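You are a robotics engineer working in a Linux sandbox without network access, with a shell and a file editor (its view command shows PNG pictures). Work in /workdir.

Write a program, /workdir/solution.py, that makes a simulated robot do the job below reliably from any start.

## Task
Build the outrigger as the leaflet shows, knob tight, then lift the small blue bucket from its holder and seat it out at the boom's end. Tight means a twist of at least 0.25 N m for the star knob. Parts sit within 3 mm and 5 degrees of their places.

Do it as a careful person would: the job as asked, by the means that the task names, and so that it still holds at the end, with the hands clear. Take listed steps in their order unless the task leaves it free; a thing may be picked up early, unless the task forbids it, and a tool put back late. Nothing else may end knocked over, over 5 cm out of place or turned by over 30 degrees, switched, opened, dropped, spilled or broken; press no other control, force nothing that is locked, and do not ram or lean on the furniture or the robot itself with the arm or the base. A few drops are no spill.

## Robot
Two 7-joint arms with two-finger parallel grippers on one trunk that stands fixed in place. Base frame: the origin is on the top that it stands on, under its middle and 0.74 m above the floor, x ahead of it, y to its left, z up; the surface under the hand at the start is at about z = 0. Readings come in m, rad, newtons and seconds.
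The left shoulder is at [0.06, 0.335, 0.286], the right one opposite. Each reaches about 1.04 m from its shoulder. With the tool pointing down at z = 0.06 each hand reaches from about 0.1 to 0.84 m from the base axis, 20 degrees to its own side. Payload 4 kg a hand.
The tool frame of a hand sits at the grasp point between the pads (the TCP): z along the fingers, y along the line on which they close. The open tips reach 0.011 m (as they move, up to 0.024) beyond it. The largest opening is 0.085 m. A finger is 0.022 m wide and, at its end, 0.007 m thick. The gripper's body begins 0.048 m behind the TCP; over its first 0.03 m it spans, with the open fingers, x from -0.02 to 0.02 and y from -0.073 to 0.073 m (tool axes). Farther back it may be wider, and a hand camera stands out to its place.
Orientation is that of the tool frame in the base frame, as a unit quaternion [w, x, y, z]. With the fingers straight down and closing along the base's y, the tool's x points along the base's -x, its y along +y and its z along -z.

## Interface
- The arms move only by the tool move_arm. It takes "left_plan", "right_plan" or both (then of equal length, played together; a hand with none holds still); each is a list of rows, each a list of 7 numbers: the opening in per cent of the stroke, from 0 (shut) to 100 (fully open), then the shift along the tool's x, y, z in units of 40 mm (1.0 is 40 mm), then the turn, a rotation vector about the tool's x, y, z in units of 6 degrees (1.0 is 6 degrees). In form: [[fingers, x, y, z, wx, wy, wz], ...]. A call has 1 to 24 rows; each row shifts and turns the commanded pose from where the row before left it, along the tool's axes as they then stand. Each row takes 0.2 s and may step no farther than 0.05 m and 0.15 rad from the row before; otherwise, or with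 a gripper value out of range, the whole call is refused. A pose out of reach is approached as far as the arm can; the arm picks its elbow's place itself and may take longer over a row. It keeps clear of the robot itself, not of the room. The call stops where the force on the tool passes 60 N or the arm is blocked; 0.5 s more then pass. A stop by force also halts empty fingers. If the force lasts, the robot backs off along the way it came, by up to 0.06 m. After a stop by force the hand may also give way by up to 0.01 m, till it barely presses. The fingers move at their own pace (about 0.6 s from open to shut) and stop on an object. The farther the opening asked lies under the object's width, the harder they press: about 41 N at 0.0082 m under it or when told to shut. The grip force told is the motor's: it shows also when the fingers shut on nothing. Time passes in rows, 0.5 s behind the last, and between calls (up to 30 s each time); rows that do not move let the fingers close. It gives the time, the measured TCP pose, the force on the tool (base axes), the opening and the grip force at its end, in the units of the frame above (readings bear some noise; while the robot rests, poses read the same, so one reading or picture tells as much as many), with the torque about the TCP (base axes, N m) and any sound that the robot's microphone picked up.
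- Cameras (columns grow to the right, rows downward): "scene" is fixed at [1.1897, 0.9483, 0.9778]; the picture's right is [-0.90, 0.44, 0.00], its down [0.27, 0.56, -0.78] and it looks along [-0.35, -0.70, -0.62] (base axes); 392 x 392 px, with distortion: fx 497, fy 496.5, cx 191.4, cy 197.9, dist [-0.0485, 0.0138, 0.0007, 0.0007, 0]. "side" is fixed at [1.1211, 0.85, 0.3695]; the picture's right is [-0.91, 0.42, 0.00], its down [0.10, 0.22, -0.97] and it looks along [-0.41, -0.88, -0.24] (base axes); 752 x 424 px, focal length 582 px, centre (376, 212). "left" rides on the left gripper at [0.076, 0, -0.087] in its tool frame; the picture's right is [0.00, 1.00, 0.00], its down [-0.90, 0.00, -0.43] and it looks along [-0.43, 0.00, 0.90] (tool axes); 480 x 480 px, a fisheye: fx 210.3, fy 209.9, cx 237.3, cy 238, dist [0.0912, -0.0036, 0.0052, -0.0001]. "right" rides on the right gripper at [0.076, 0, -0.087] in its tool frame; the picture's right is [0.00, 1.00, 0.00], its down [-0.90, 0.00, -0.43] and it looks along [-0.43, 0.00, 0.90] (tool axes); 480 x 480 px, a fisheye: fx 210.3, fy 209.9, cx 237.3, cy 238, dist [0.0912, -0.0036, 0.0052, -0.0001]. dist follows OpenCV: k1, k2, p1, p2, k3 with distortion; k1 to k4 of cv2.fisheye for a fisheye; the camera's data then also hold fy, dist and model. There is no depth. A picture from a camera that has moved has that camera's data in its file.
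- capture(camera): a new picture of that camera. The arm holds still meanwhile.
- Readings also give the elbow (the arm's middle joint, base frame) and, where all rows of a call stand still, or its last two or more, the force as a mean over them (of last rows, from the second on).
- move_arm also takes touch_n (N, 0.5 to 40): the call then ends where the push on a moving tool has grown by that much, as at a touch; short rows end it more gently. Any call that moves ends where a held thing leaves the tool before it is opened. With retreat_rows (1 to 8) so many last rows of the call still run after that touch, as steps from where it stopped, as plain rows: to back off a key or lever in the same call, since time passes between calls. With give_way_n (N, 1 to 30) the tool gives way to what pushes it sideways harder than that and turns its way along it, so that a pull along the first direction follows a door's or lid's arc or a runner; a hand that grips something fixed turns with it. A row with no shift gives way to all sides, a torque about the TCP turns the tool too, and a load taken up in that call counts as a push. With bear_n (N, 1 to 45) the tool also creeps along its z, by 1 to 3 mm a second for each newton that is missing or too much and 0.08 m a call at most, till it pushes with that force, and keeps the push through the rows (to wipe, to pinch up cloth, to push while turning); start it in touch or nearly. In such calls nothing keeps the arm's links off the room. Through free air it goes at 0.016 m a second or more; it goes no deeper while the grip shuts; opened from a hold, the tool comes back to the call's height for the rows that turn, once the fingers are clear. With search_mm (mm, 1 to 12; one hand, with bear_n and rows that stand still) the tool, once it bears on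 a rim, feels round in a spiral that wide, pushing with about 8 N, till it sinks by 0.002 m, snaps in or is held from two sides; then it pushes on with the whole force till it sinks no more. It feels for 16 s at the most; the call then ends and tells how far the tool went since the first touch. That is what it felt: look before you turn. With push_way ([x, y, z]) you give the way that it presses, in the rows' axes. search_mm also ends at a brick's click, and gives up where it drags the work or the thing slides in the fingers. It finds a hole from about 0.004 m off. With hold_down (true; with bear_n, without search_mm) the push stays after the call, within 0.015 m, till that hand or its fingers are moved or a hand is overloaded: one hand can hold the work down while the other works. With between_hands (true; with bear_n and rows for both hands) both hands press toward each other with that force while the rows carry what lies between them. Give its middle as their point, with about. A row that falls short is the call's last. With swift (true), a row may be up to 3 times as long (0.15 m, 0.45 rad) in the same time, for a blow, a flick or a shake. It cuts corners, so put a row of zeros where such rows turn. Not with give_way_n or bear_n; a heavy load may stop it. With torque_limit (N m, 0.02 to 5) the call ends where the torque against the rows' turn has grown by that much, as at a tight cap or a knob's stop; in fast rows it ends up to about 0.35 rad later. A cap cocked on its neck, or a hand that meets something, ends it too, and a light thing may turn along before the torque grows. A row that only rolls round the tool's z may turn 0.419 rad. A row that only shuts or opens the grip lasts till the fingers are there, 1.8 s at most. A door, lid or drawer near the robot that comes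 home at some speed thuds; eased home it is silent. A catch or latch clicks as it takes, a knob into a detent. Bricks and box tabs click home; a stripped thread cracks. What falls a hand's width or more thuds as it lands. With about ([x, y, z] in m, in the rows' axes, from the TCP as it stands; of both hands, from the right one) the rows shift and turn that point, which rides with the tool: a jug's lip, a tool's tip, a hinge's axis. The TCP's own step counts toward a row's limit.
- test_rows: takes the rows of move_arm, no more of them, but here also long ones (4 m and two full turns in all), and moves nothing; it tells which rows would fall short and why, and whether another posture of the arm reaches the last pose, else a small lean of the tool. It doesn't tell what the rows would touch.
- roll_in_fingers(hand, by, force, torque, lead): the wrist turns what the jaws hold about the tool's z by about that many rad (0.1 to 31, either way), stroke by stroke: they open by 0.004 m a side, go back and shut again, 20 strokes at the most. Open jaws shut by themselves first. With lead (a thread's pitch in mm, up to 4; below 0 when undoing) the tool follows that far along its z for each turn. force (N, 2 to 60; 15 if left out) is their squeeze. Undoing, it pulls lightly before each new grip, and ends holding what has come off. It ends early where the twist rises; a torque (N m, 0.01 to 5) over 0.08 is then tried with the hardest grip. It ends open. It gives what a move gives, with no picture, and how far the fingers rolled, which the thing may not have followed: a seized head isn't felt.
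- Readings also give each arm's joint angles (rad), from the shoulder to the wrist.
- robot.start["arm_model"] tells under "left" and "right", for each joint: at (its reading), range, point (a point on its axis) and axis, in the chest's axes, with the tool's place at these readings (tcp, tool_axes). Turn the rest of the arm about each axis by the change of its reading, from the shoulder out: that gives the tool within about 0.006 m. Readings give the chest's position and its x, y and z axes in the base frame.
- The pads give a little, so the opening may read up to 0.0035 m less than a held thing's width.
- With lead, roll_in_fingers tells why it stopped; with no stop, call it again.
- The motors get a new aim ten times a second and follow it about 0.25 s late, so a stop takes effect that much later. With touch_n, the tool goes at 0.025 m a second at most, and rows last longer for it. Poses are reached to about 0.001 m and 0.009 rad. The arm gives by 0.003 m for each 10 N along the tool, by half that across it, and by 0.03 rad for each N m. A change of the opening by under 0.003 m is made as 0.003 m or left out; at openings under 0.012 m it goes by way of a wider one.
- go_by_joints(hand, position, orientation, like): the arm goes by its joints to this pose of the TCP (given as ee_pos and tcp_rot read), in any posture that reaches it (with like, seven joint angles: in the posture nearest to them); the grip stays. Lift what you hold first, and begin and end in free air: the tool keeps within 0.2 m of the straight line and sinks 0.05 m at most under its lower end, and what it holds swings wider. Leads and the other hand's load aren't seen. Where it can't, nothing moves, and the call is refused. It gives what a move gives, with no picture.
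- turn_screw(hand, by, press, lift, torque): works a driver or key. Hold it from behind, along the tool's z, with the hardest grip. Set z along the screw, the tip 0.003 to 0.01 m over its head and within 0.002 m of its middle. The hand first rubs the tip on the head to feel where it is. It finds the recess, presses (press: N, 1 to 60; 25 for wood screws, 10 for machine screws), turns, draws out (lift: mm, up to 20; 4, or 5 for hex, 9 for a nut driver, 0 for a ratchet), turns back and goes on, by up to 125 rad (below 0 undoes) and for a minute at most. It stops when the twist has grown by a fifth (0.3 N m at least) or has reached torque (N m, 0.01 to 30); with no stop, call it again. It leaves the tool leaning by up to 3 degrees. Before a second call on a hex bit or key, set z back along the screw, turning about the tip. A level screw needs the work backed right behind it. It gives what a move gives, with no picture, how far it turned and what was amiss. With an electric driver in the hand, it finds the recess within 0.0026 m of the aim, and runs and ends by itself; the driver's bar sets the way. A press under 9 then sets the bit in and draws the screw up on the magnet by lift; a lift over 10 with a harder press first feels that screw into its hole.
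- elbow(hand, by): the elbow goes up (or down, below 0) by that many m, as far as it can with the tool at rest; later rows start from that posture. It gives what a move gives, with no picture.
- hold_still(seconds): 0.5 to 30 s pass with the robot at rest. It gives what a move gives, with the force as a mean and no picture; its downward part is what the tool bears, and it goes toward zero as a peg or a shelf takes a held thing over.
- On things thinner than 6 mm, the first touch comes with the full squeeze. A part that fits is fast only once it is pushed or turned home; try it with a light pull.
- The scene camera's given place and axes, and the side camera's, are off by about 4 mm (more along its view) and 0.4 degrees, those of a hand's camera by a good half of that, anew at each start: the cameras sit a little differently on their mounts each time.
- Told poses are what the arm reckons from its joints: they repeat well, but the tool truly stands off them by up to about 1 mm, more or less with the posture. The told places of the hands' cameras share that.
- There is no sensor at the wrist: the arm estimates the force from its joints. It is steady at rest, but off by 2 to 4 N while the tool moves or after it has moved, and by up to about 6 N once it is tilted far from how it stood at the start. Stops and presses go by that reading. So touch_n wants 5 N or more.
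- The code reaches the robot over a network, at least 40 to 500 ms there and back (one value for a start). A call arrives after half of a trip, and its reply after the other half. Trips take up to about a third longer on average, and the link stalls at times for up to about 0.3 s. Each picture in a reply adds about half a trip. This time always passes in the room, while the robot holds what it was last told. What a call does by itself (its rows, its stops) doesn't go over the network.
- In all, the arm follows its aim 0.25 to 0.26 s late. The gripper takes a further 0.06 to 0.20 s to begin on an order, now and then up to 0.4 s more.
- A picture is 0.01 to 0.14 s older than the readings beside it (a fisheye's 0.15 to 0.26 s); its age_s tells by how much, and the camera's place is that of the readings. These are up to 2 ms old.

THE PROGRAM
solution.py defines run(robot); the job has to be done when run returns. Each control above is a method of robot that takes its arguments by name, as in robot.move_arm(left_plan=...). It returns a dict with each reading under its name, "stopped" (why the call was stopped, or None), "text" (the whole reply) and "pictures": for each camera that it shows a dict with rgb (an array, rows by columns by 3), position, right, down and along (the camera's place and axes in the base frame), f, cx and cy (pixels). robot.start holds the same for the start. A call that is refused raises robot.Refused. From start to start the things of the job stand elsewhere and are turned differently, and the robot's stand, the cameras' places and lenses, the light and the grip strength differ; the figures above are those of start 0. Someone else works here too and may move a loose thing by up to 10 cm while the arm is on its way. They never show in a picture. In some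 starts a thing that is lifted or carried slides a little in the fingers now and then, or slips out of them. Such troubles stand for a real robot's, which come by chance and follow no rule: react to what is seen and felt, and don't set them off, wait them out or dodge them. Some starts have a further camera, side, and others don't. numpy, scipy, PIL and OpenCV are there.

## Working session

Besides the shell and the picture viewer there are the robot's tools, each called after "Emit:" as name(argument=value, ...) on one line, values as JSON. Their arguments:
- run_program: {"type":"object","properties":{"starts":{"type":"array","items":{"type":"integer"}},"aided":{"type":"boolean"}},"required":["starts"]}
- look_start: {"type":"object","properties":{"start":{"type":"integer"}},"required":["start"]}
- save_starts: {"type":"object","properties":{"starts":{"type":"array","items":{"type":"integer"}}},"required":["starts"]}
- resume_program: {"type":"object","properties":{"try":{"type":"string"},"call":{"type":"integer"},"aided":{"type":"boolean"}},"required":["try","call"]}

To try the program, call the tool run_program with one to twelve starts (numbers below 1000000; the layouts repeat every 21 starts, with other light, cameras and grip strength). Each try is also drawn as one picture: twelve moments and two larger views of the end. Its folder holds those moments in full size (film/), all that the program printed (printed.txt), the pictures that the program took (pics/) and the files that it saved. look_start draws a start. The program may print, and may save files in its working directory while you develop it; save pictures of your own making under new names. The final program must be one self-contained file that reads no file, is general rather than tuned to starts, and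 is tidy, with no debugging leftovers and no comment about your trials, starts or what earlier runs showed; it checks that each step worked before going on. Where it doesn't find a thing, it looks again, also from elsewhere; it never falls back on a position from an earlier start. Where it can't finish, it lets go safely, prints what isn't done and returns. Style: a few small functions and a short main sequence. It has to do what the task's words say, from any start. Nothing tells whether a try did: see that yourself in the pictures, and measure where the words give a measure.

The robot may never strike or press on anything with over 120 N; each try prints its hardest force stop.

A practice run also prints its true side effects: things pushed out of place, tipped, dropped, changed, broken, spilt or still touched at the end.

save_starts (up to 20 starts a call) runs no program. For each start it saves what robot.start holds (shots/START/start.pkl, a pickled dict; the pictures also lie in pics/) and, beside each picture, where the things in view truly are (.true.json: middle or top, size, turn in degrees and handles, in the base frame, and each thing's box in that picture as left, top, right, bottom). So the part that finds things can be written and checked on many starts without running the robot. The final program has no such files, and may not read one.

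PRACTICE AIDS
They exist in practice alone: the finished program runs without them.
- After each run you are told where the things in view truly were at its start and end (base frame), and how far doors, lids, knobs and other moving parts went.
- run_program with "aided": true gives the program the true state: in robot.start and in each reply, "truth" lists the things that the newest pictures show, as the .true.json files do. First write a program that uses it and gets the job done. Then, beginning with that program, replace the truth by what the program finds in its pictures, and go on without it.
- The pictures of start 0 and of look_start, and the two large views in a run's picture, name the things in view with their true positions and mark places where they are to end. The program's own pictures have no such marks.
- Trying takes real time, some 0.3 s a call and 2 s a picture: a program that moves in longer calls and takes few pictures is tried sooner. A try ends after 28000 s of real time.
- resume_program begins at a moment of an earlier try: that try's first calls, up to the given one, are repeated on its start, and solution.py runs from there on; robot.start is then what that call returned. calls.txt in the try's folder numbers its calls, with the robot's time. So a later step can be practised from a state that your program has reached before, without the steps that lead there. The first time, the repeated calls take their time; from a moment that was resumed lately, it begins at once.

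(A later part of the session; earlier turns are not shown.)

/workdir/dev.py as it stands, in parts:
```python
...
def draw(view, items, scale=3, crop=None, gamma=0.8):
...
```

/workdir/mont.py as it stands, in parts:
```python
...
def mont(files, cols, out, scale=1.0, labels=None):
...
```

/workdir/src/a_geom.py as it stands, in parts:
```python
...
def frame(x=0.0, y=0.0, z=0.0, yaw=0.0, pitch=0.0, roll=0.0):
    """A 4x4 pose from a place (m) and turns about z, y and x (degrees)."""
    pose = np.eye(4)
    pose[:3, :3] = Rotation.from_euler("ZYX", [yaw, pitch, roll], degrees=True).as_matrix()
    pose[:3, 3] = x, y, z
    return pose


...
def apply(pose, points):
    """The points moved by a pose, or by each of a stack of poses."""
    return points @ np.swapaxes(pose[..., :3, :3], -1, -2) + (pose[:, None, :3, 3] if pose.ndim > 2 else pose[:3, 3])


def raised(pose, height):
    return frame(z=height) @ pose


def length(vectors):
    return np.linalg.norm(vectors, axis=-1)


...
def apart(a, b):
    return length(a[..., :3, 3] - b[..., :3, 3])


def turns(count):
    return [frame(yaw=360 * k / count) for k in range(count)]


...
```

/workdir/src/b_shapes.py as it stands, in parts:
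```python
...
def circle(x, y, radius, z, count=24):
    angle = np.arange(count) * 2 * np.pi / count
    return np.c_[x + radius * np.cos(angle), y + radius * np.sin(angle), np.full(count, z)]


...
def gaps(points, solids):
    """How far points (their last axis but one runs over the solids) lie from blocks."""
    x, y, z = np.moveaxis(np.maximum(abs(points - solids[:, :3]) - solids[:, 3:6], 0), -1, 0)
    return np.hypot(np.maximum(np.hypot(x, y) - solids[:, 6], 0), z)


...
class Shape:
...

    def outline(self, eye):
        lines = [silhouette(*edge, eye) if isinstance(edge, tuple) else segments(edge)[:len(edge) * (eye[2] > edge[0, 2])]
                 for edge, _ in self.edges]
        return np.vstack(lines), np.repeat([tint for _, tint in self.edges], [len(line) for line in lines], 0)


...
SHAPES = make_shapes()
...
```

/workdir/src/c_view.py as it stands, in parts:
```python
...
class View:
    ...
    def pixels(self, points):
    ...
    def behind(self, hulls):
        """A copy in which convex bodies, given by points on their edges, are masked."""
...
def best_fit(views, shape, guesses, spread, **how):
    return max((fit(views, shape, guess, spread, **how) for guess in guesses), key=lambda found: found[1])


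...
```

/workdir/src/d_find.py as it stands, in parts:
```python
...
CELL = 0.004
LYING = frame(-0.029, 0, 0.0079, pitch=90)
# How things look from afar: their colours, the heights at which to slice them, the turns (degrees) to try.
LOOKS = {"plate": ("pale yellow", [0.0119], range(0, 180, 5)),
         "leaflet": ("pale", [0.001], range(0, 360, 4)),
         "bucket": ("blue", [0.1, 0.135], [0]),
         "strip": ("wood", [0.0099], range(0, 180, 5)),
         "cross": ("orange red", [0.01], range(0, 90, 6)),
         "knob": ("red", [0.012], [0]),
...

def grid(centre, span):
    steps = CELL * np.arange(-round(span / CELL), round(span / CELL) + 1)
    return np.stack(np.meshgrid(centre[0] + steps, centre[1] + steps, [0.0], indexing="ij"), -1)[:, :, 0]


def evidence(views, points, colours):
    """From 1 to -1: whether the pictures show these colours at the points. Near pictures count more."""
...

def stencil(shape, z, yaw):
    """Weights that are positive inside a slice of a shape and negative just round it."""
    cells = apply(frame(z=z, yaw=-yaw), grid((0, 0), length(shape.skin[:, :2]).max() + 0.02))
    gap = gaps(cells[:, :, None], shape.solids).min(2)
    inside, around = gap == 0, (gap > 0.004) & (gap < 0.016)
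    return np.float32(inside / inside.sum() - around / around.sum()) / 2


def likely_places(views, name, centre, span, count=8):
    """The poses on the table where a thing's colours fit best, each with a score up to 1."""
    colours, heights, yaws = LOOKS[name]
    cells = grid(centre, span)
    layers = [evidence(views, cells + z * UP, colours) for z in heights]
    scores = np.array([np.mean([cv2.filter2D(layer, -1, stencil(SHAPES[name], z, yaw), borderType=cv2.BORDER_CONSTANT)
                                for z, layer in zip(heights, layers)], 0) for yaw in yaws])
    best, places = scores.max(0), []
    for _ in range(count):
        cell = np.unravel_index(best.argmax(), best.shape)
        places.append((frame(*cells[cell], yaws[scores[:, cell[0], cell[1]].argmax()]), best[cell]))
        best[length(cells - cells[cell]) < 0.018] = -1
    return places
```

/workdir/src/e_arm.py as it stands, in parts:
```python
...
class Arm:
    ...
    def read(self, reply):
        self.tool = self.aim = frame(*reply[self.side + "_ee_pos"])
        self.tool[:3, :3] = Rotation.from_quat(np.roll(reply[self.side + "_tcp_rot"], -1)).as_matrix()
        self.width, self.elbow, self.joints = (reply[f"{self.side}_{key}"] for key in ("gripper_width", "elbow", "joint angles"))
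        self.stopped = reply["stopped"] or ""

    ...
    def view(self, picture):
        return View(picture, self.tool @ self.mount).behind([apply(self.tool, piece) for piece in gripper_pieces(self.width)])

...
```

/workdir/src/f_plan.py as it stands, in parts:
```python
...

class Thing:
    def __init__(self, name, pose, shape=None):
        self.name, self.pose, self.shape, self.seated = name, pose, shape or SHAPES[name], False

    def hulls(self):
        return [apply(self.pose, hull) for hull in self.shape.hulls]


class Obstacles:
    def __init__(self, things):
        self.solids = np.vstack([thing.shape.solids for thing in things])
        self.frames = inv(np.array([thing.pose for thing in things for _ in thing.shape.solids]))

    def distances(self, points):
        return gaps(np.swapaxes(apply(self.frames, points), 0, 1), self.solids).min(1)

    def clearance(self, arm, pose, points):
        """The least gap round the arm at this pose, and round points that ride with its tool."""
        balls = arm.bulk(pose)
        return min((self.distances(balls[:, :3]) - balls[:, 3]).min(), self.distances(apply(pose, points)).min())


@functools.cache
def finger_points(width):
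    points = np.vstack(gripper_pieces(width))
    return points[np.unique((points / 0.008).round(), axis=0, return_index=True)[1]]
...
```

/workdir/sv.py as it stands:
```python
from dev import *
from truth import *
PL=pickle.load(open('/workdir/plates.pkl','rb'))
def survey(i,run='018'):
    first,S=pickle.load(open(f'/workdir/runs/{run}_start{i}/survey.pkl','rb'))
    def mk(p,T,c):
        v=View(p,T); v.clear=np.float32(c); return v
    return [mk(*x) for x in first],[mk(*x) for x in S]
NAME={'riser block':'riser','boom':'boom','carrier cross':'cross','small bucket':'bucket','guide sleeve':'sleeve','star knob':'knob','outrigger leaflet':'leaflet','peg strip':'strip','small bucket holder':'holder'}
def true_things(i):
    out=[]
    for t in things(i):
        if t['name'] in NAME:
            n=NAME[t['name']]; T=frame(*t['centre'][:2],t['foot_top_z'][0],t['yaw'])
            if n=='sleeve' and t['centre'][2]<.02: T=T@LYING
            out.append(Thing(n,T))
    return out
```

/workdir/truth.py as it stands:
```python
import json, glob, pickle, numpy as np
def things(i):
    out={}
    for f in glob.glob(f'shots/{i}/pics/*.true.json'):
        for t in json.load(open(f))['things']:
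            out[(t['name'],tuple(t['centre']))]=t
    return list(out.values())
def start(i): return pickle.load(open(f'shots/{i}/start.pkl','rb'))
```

```bash
cd /workdir && sed -i 's/best\[length(cells - cells\[cell\]) < 0.018\] = -1/best[length(cells - cells[cell]) < max(0.018, SHAPES[name].radius \/ 5)] = -1/; s/grid((0, 0), length(shape.skin\[:, :2\]).max() + 0.02)/grid((0, 0), shape.radius + 0.02)/' src/d_find.py && python3 - <<'E'
s=open('/workdir/src/b_shapes.py').read()
s=s.replace("""axis=0)

    def outline""","""axis=0)
        self.radius = length(self.skin[:, :2]).max()

    def outline""",1)
open('/workdir/src/b_shapes.py','w').write(s)
E
cat > t14.py <<'E'
from sv import *
GUESS={'boom':[np.eye(4),frame(yaw=180)],'knob':[frame(yaw=a) for a in(0,20,40)],'bucket':[frame(z=.014)],'lying sleeve':[LYING],'sleeve':[np.eye(4),frame(z=.011)]}
for i in map(int,sys.argv[1:]):
    F,S=survey(i); V=F[-2:]+S if 'fisheye'==F[-1][0:0] else None
E
cat > t14.py <<'E'
from sv import *
GUESS={'boom':[np.eye(4),frame(yaw=180)],'knob':[frame(yaw=a) for a in(0,20,40)],'bucket':[frame(z=.014)],'lying sleeve':[LYING],'sleeve':[np.eye(4),frame(z=.011)]}
for i in map(int,sys.argv[1:]):
    F,S=survey(i); V=[v for v in F if v.picture.get('model')=='fisheye']+S; TT=true_things(i); L=[t for t in TT if t.name=='leaflet'][0]
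    V=[v.behind(L.hulls()) for v in V]
    t0=time.time(); print('--',i)
    for name in ('bucket','strip','cross','knob','boom','riser','sleeve','lying sleeve'):
        out=[]; base=name.split()[-1]
        for T,s in likely_places(V,name,apply(PL[i],np.array([.12,-.05,0])),.6,7 if name=='sleeve' else 3):
            near=sorted(V,key=lambda v:apart(v.pose,T))[:3]
            G,q=best_fit(near,SHAPES[base],[T@g for g in GUESS.get(name,[np.eye(4)])],FLAT)
            c=[t for t in TT if t.name==base]
            e=min([apart(t.pose,G) for t in c]+[9])
            out.append(f"{s:.2f}/{q:.2f}/{e*1000:.0f}")
        print('  ',name,' '.join(out))
        if name=='bucket': V=[v.behind([t for t in TT if t.name=='bucket'][0].hulls()) for v in V]
    print(time.time()-t0)
E
python3 t14.py 0 1 2 3 5 6 7 8 10
```

```text
-- 0
   bucket 0.63/0.84/2 0.51/0.84/2 0.50/0.83/2
   strip 0.89/1.00/9000 0.71/0.72/9000 0.71/0.76/9000
   cross 0.84/0.72/1 0.36/0.26/11 0.34/0.72/1
   knob 0.91/0.93/1 0.31/0.00/449 0.28/0.00/338
   boom 0.94/0.97/2 0.83/0.74/28 0.82/0.74/45
   riser 0.79/0.85/0 0.68/0.84/0 0.66/0.85/0
   sleeve 0.72/1.00/1 0.71/1.00/2 0.70/0.99/2 0.69/1.00/2 0.39/0.00/468 0.37/0.14/216 0.37/0.16/628
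   lying sleeve 0.71/0.00/434 0.68/0.00/442 0.66/0.00/456
3.5687255859375
-- 1
   bucket 0.60/0.75/1 0.53/0.74/1 0.51/0.74/1
   strip 0.96/0.95/1 0.76/0.72/28 0.75/0.73/26
   cross 0.90/0.87/1 0.36/0.27/15 0.35/0.26/12
   knob 0.89/0.92/1 0.35/0.47/3 0.29/0.00/855
   boom 0.95/0.97/1 0.82/0.69/38 0.81/0.71/29
   riser 0.82/0.83/1 0.71/0.49/3 0.70/0.44/12
   sleeve 0.81/0.86/1 0.76/0.76/1 0.71/0.89/1 0.59/0.74/1 0.45/0.22/458 0.40/0.43/485 0.37/0.29/132
   lying sleeve 0.71/0.22/583 0.69/0.19/568 0.68/0.24/584
3.373674154281616
-- 2
   bucket 0.74/0.77/2 0.55/0.76/1 0.50/0.77/2
   strip 0.85/0.88/2 0.71/0.69/27 0.67/0.68/28
   cross 0.89/0.65/2 0.38/0.63/2 0.37/0.66/2
   knob 0.89/0.74/1 0.30/0.78/1 0.24/0.00/972
   boom 0.90/0.88/0 0.77/0.68/24 0.76/0.64/27
   riser 0.80/0.72/1 0.67/0.47/9 0.67/0.73/1
   sleeve 0.78/0.71/1 0.76/0.66/1 0.65/0.72/1 0.50/0.13/556 0.38/0.61/1 0.37/0.27/262 0.37/0.43/593
   lying sleeve 0.64/0.31/555 0.60/0.37/722 0.58/0.35/719
3.7011122703552246
-- 3
   bucket 0.65/0.75/1 0.55/0.75/1 0.51/0.75/1
   strip 0.87/0.95/1 0.71/0.69/36 0.69/0.67/28
   cross 0.80/0.75/1 0.37/0.27/11 0.31/0.75/1
   knob 0.90/0.90/2 0.29/0.91/2 0.25/0.00/622
   boom 0.94/1.00/1 0.81/0.71/30 0.79/0.74/36
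   riser 0.79/0.89/1 0.69/0.54/13 0.67/0.53/10
   sleeve 0.74/0.98/0 0.71/0.94/0 0.65/0.97/1 0.51/0.91/1 0.49/0.09/686 0.44/0.18/641 0.40/0.36/554
   lying sleeve 0.60/0.32/668 0.59/0.37/557 0.57/0.00/250
3.5650532245635986
-- 5
   bucket 0.70/0.62/2 0.60/0.57/1 0.54/0.62/2
   strip 0.96/0.98/9000 0.75/0.74/9000 0.75/0.69/9000
   cross 0.90/0.74/1 0.40/0.74/1 0.35/0.22/13
   knob 0.93/0.70/1 0.27/0.00/299 0.27/0.00/536
   boom 0.97/0.70/1 0.83/0.54/31 0.83/0.64/23
   riser 0.84/0.82/2 0.73/0.48/9 0.70/0.54/15
   sleeve 0.77/0.81/0 0.75/0.83/1 0.75/0.88/1 0.69/0.85/1 0.46/0.41/760 0.46/0.35/366 0.39/0.00/428
   lying sleeve 0.73/0.25/637 0.71/0.39/644 0.70/0.23/651
3.431777000427246
-- 6
   bucket 0.77/0.77/1 0.58/0.77/1 0.54/0.78/1
   strip 0.79/0.93/1 0.72/0.79/15 0.62/0.74/28
   cross 0.87/0.78/1 0.34/0.78/1 0.33/0.24/13
   knob 0.94/0.84/0 0.30/0.00/456 0.25/0.00/605
   boom 0.91/0.96/1 0.79/0.78/28 0.77/0.71/37
   riser 0.72/0.86/1 0.60/0.49/8 0.58/0.47/18
   sleeve 0.79/0.95/1 0.70/0.98/1 0.66/0.93/1 0.34/0.00/456 0.34/0.13/577 0.33/0.21/204 0.33/0.11/334
   lying sleeve 0.87/0.72/43 0.78/0.00/397 0.71/0.00/415
3.30313777923584
-- 7
   bucket 0.69/0.76/1 0.54/0.76/1 0.53/0.75/1
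   strip 0.90/0.93/9000 0.72/0.70/9000 0.72/0.75/9000
   cross 0.86/0.72/1 0.39/0.42/2 0.34/0.71/1
   knob 0.91/0.88/1 0.30/0.00/552 0.29/0.17/24
   boom 0.93/0.94/2 0.79/0.75/30 0.79/0.72/38
   riser 0.74/0.80/2 0.64/0.36/21 0.61/0.40/15
   sleeve 0.77/0.89/2 0.77/0.86/1 0.76/0.67/2 0.74/0.83/1 0.43/0.14/551 0.41/0.17/460 0.38/0.19/472
   lying sleeve 0.69/0.27/556 0.57/0.25/466 0.57/0.76/585
3.4575846195220947
-- 8
   bucket 0.72/0.87/2 0.57/0.88/2 0.54/0.87/2
   strip 0.86/0.98/9000 0.68/0.72/9000 0.67/0.72/9000
   cross 0.86/0.77/1 0.36/0.21/14 0.35/0.28/11
   knob 0.91/0.88/1 0.30/0.18/22 0.25/0.00/536
   boom 0.96/0.93/1 0.82/0.72/31 0.82/0.71/28
   riser 0.78/0.92/1 0.64/0.51/10 0.63/0.54/9
   sleeve 0.77/0.87/1 0.68/0.91/1 0.65/0.96/1 0.63/0.97/2 0.50/0.26/342 0.41/0.44/626 0.40/0.49/657
   lying sleeve 0.66/0.43/587 0.65/0.38/585 0.64/0.32/586
3.671243190765381
-- 10
   bucket 0.43/0.55/2 0.38/0.56/1 0.37/0.60/1
   strip 0.92/1.00/1 0.74/0.74/29 0.73/0.72/27
   cross 0.89/0.75/1 0.38/0.22/12 0.36/0.25/17
   knob 0.91/0.83/1 0.28/0.23/24 0.25/0.00/312
   boom 0.95/0.95/1 0.83/0.76/29 0.82/0.74/29
   riser 0.78/0.89/1 0.69/0.49/23 0.68/0.88/1
   sleeve 0.76/0.90/1 0.75/0.89/0 0.74/0.89/0 0.72/0.87/1 0.39/0.19/47 0.37/0.31/53 0.35/0.42/662
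   lying sleeve 0.51/0.00/577 0.49/0.28/698 0.48/0.20/75
3.5608301162719727
```

```bash
cd /workdir && python3 - <<'E'
s=open('src/d_find.py').read()
s=s.replace('''def stencil(shape, z, yaw):''','''@functools.cache
def stencil(shape, z, yaw):''')
s=s.replace('''LYING = frame(-0.029, 0, 0.0079, pitch=90)
''','''LYING = frame(-0.029, 0, 0.0079, pitch=90)
FLAT = (0.004, 0.004, 0.0003, 0.001, 0.001, 0.05)
''')
s=s.replace('''def grid(centre''','''class Thing:
    def __init__(self, name, pose, shape=None):
        self.name, self.pose, self.shape, self.seated = name, pose, shape or SHAPES[name], False

    def hulls(self):
        return [apply(self.pose, hull) for hull in self.shape.hulls]

    def lies(self):
        return abs(self.pose[2, 2]) < 0.5

    def covers(self, point, margin=0.0):
        """Whether a point lies over or under the thing."""
        local = apply(inv(self.pose), point)
        return gaps(np.c_[np.tile(local[:2], (len(self.shape.solids), 1)), self.shape.solids[:, 2]], self.shape.solids).min() <= margin

    def refit(self, views, spread=None, guesses=(np.eye(4),), **how):
        """Corrects the pose by the nearest pictures; gives the share of the outline that was found."""
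        if spread is None:
            spread = (0.0003, 0.004, 0.004, 0.05, 0.001, 0.001) if self.lies() else FLAT
        nearest = sorted(views, key=lambda view: apart(view.pose, self.pose))[:3]
        self.pose, share = best_fit(nearest, self.shape, [self.pose @ guess for guess in guesses], spread, **how)
        return share


def grid(centre''')
s+='''

def recognise(views, look, pose, known):
    """The thing that shows at a likely place, standing on whatever is there, and how well it fits."""
    thing = Thing(look.split()[-1], pose @ LYING if look == "lying sleeve" else pose)
    if look == "leaflet":
        return thing, thing.refit(views, (0.02, 0.02, 0.0003, 0.001, 0.001, 0.1), turns(2), reaches=(16, 10, 6, 3, 2))
    floors = [other.shape.solids[0, 5] * 2 for other in known if other.name in ("plate", "strip") and other.covers(pose[:3, 3])]
    thing.pose = raised(thing.pose, 0.014 if look == "bucket" else max(floors, default=0))
    return thing, thing.refit(views, guesses={"plate": turns(2), "boom": turns(2), "knob": turns(18)[:3]}.get(look, turns(1)))


def find(views, name, centre, span, known, count=1):
    """Up to count things of one kind round a centre, apart from those that are known."""
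    found = []
    for look in [look for look in LOOKS if look.endswith(name)]:
        for pose, score in likely_places(views, look, centre, span, 4 + 2 * count if name != "leaflet" else 16):
            thing, share = recognise(views, look, pose, known)
            found += [(score * share, thing)] * int(score * share > (0.16 if name in ("leaflet", "bucket") else 0.3))
    things = []
    for _, thing in sorted(found, key=lambda pair: -pair[0]):
        middle = apply(thing.pose, thing.shape.solids[0, :3])
        if not any(gaps(apply(inv(other.pose), middle), other.shape.solids).min() < 0.004
                   for other in known + things if other.name not in ("plate", "strip")):
            things.append(thing)
    return things[:count]


def turn_to_mark(views, thing, colours, mark, count):
    """Turns a thing about its axis, in count steps, to where the pictures show its mark."""
    poses = thing.pose @ np.array(turns(count))
    scores = evidence(views, apply(poses, mark), colours).mean(1)
    thing.pose = poses[scores.argmax()]
'''
open('src/d_find.py','w').write(s)
E
cat > t15.py <<'E'
from sv import *
ims=[]
for i in (0,2,6,8):
    F,S=survey(i); TT=true_things(i); B=[t for t in TT if t.name=='bucket'][0]
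    a=np.radians(np.arange(0,181,10))
    H=apply(B.pose@frame(z=.12,roll=25),np.c_[.086*np.cos(a),-.094*np.sin(a),0*a])
    for v in S[:2]:
        im=draw(v,[('bucket',B.pose)],3)
        for p in v.pixels(H): cv2.circle(im,tuple(((p+.5)*3).astype(int).tolist()),2,(0,0,255),-1)
        c=(v.pixels(apply(B.pose,np.array([0,0,.1])))*3).astype(int).clip(240,1200)
        ims.append(im[c[1]-240:c[1]+240,c[0]-240:c[0]+240])
mont(ims,4,'v/a.png',1)
E
python3 t15.py
```

```text
(no output)
```

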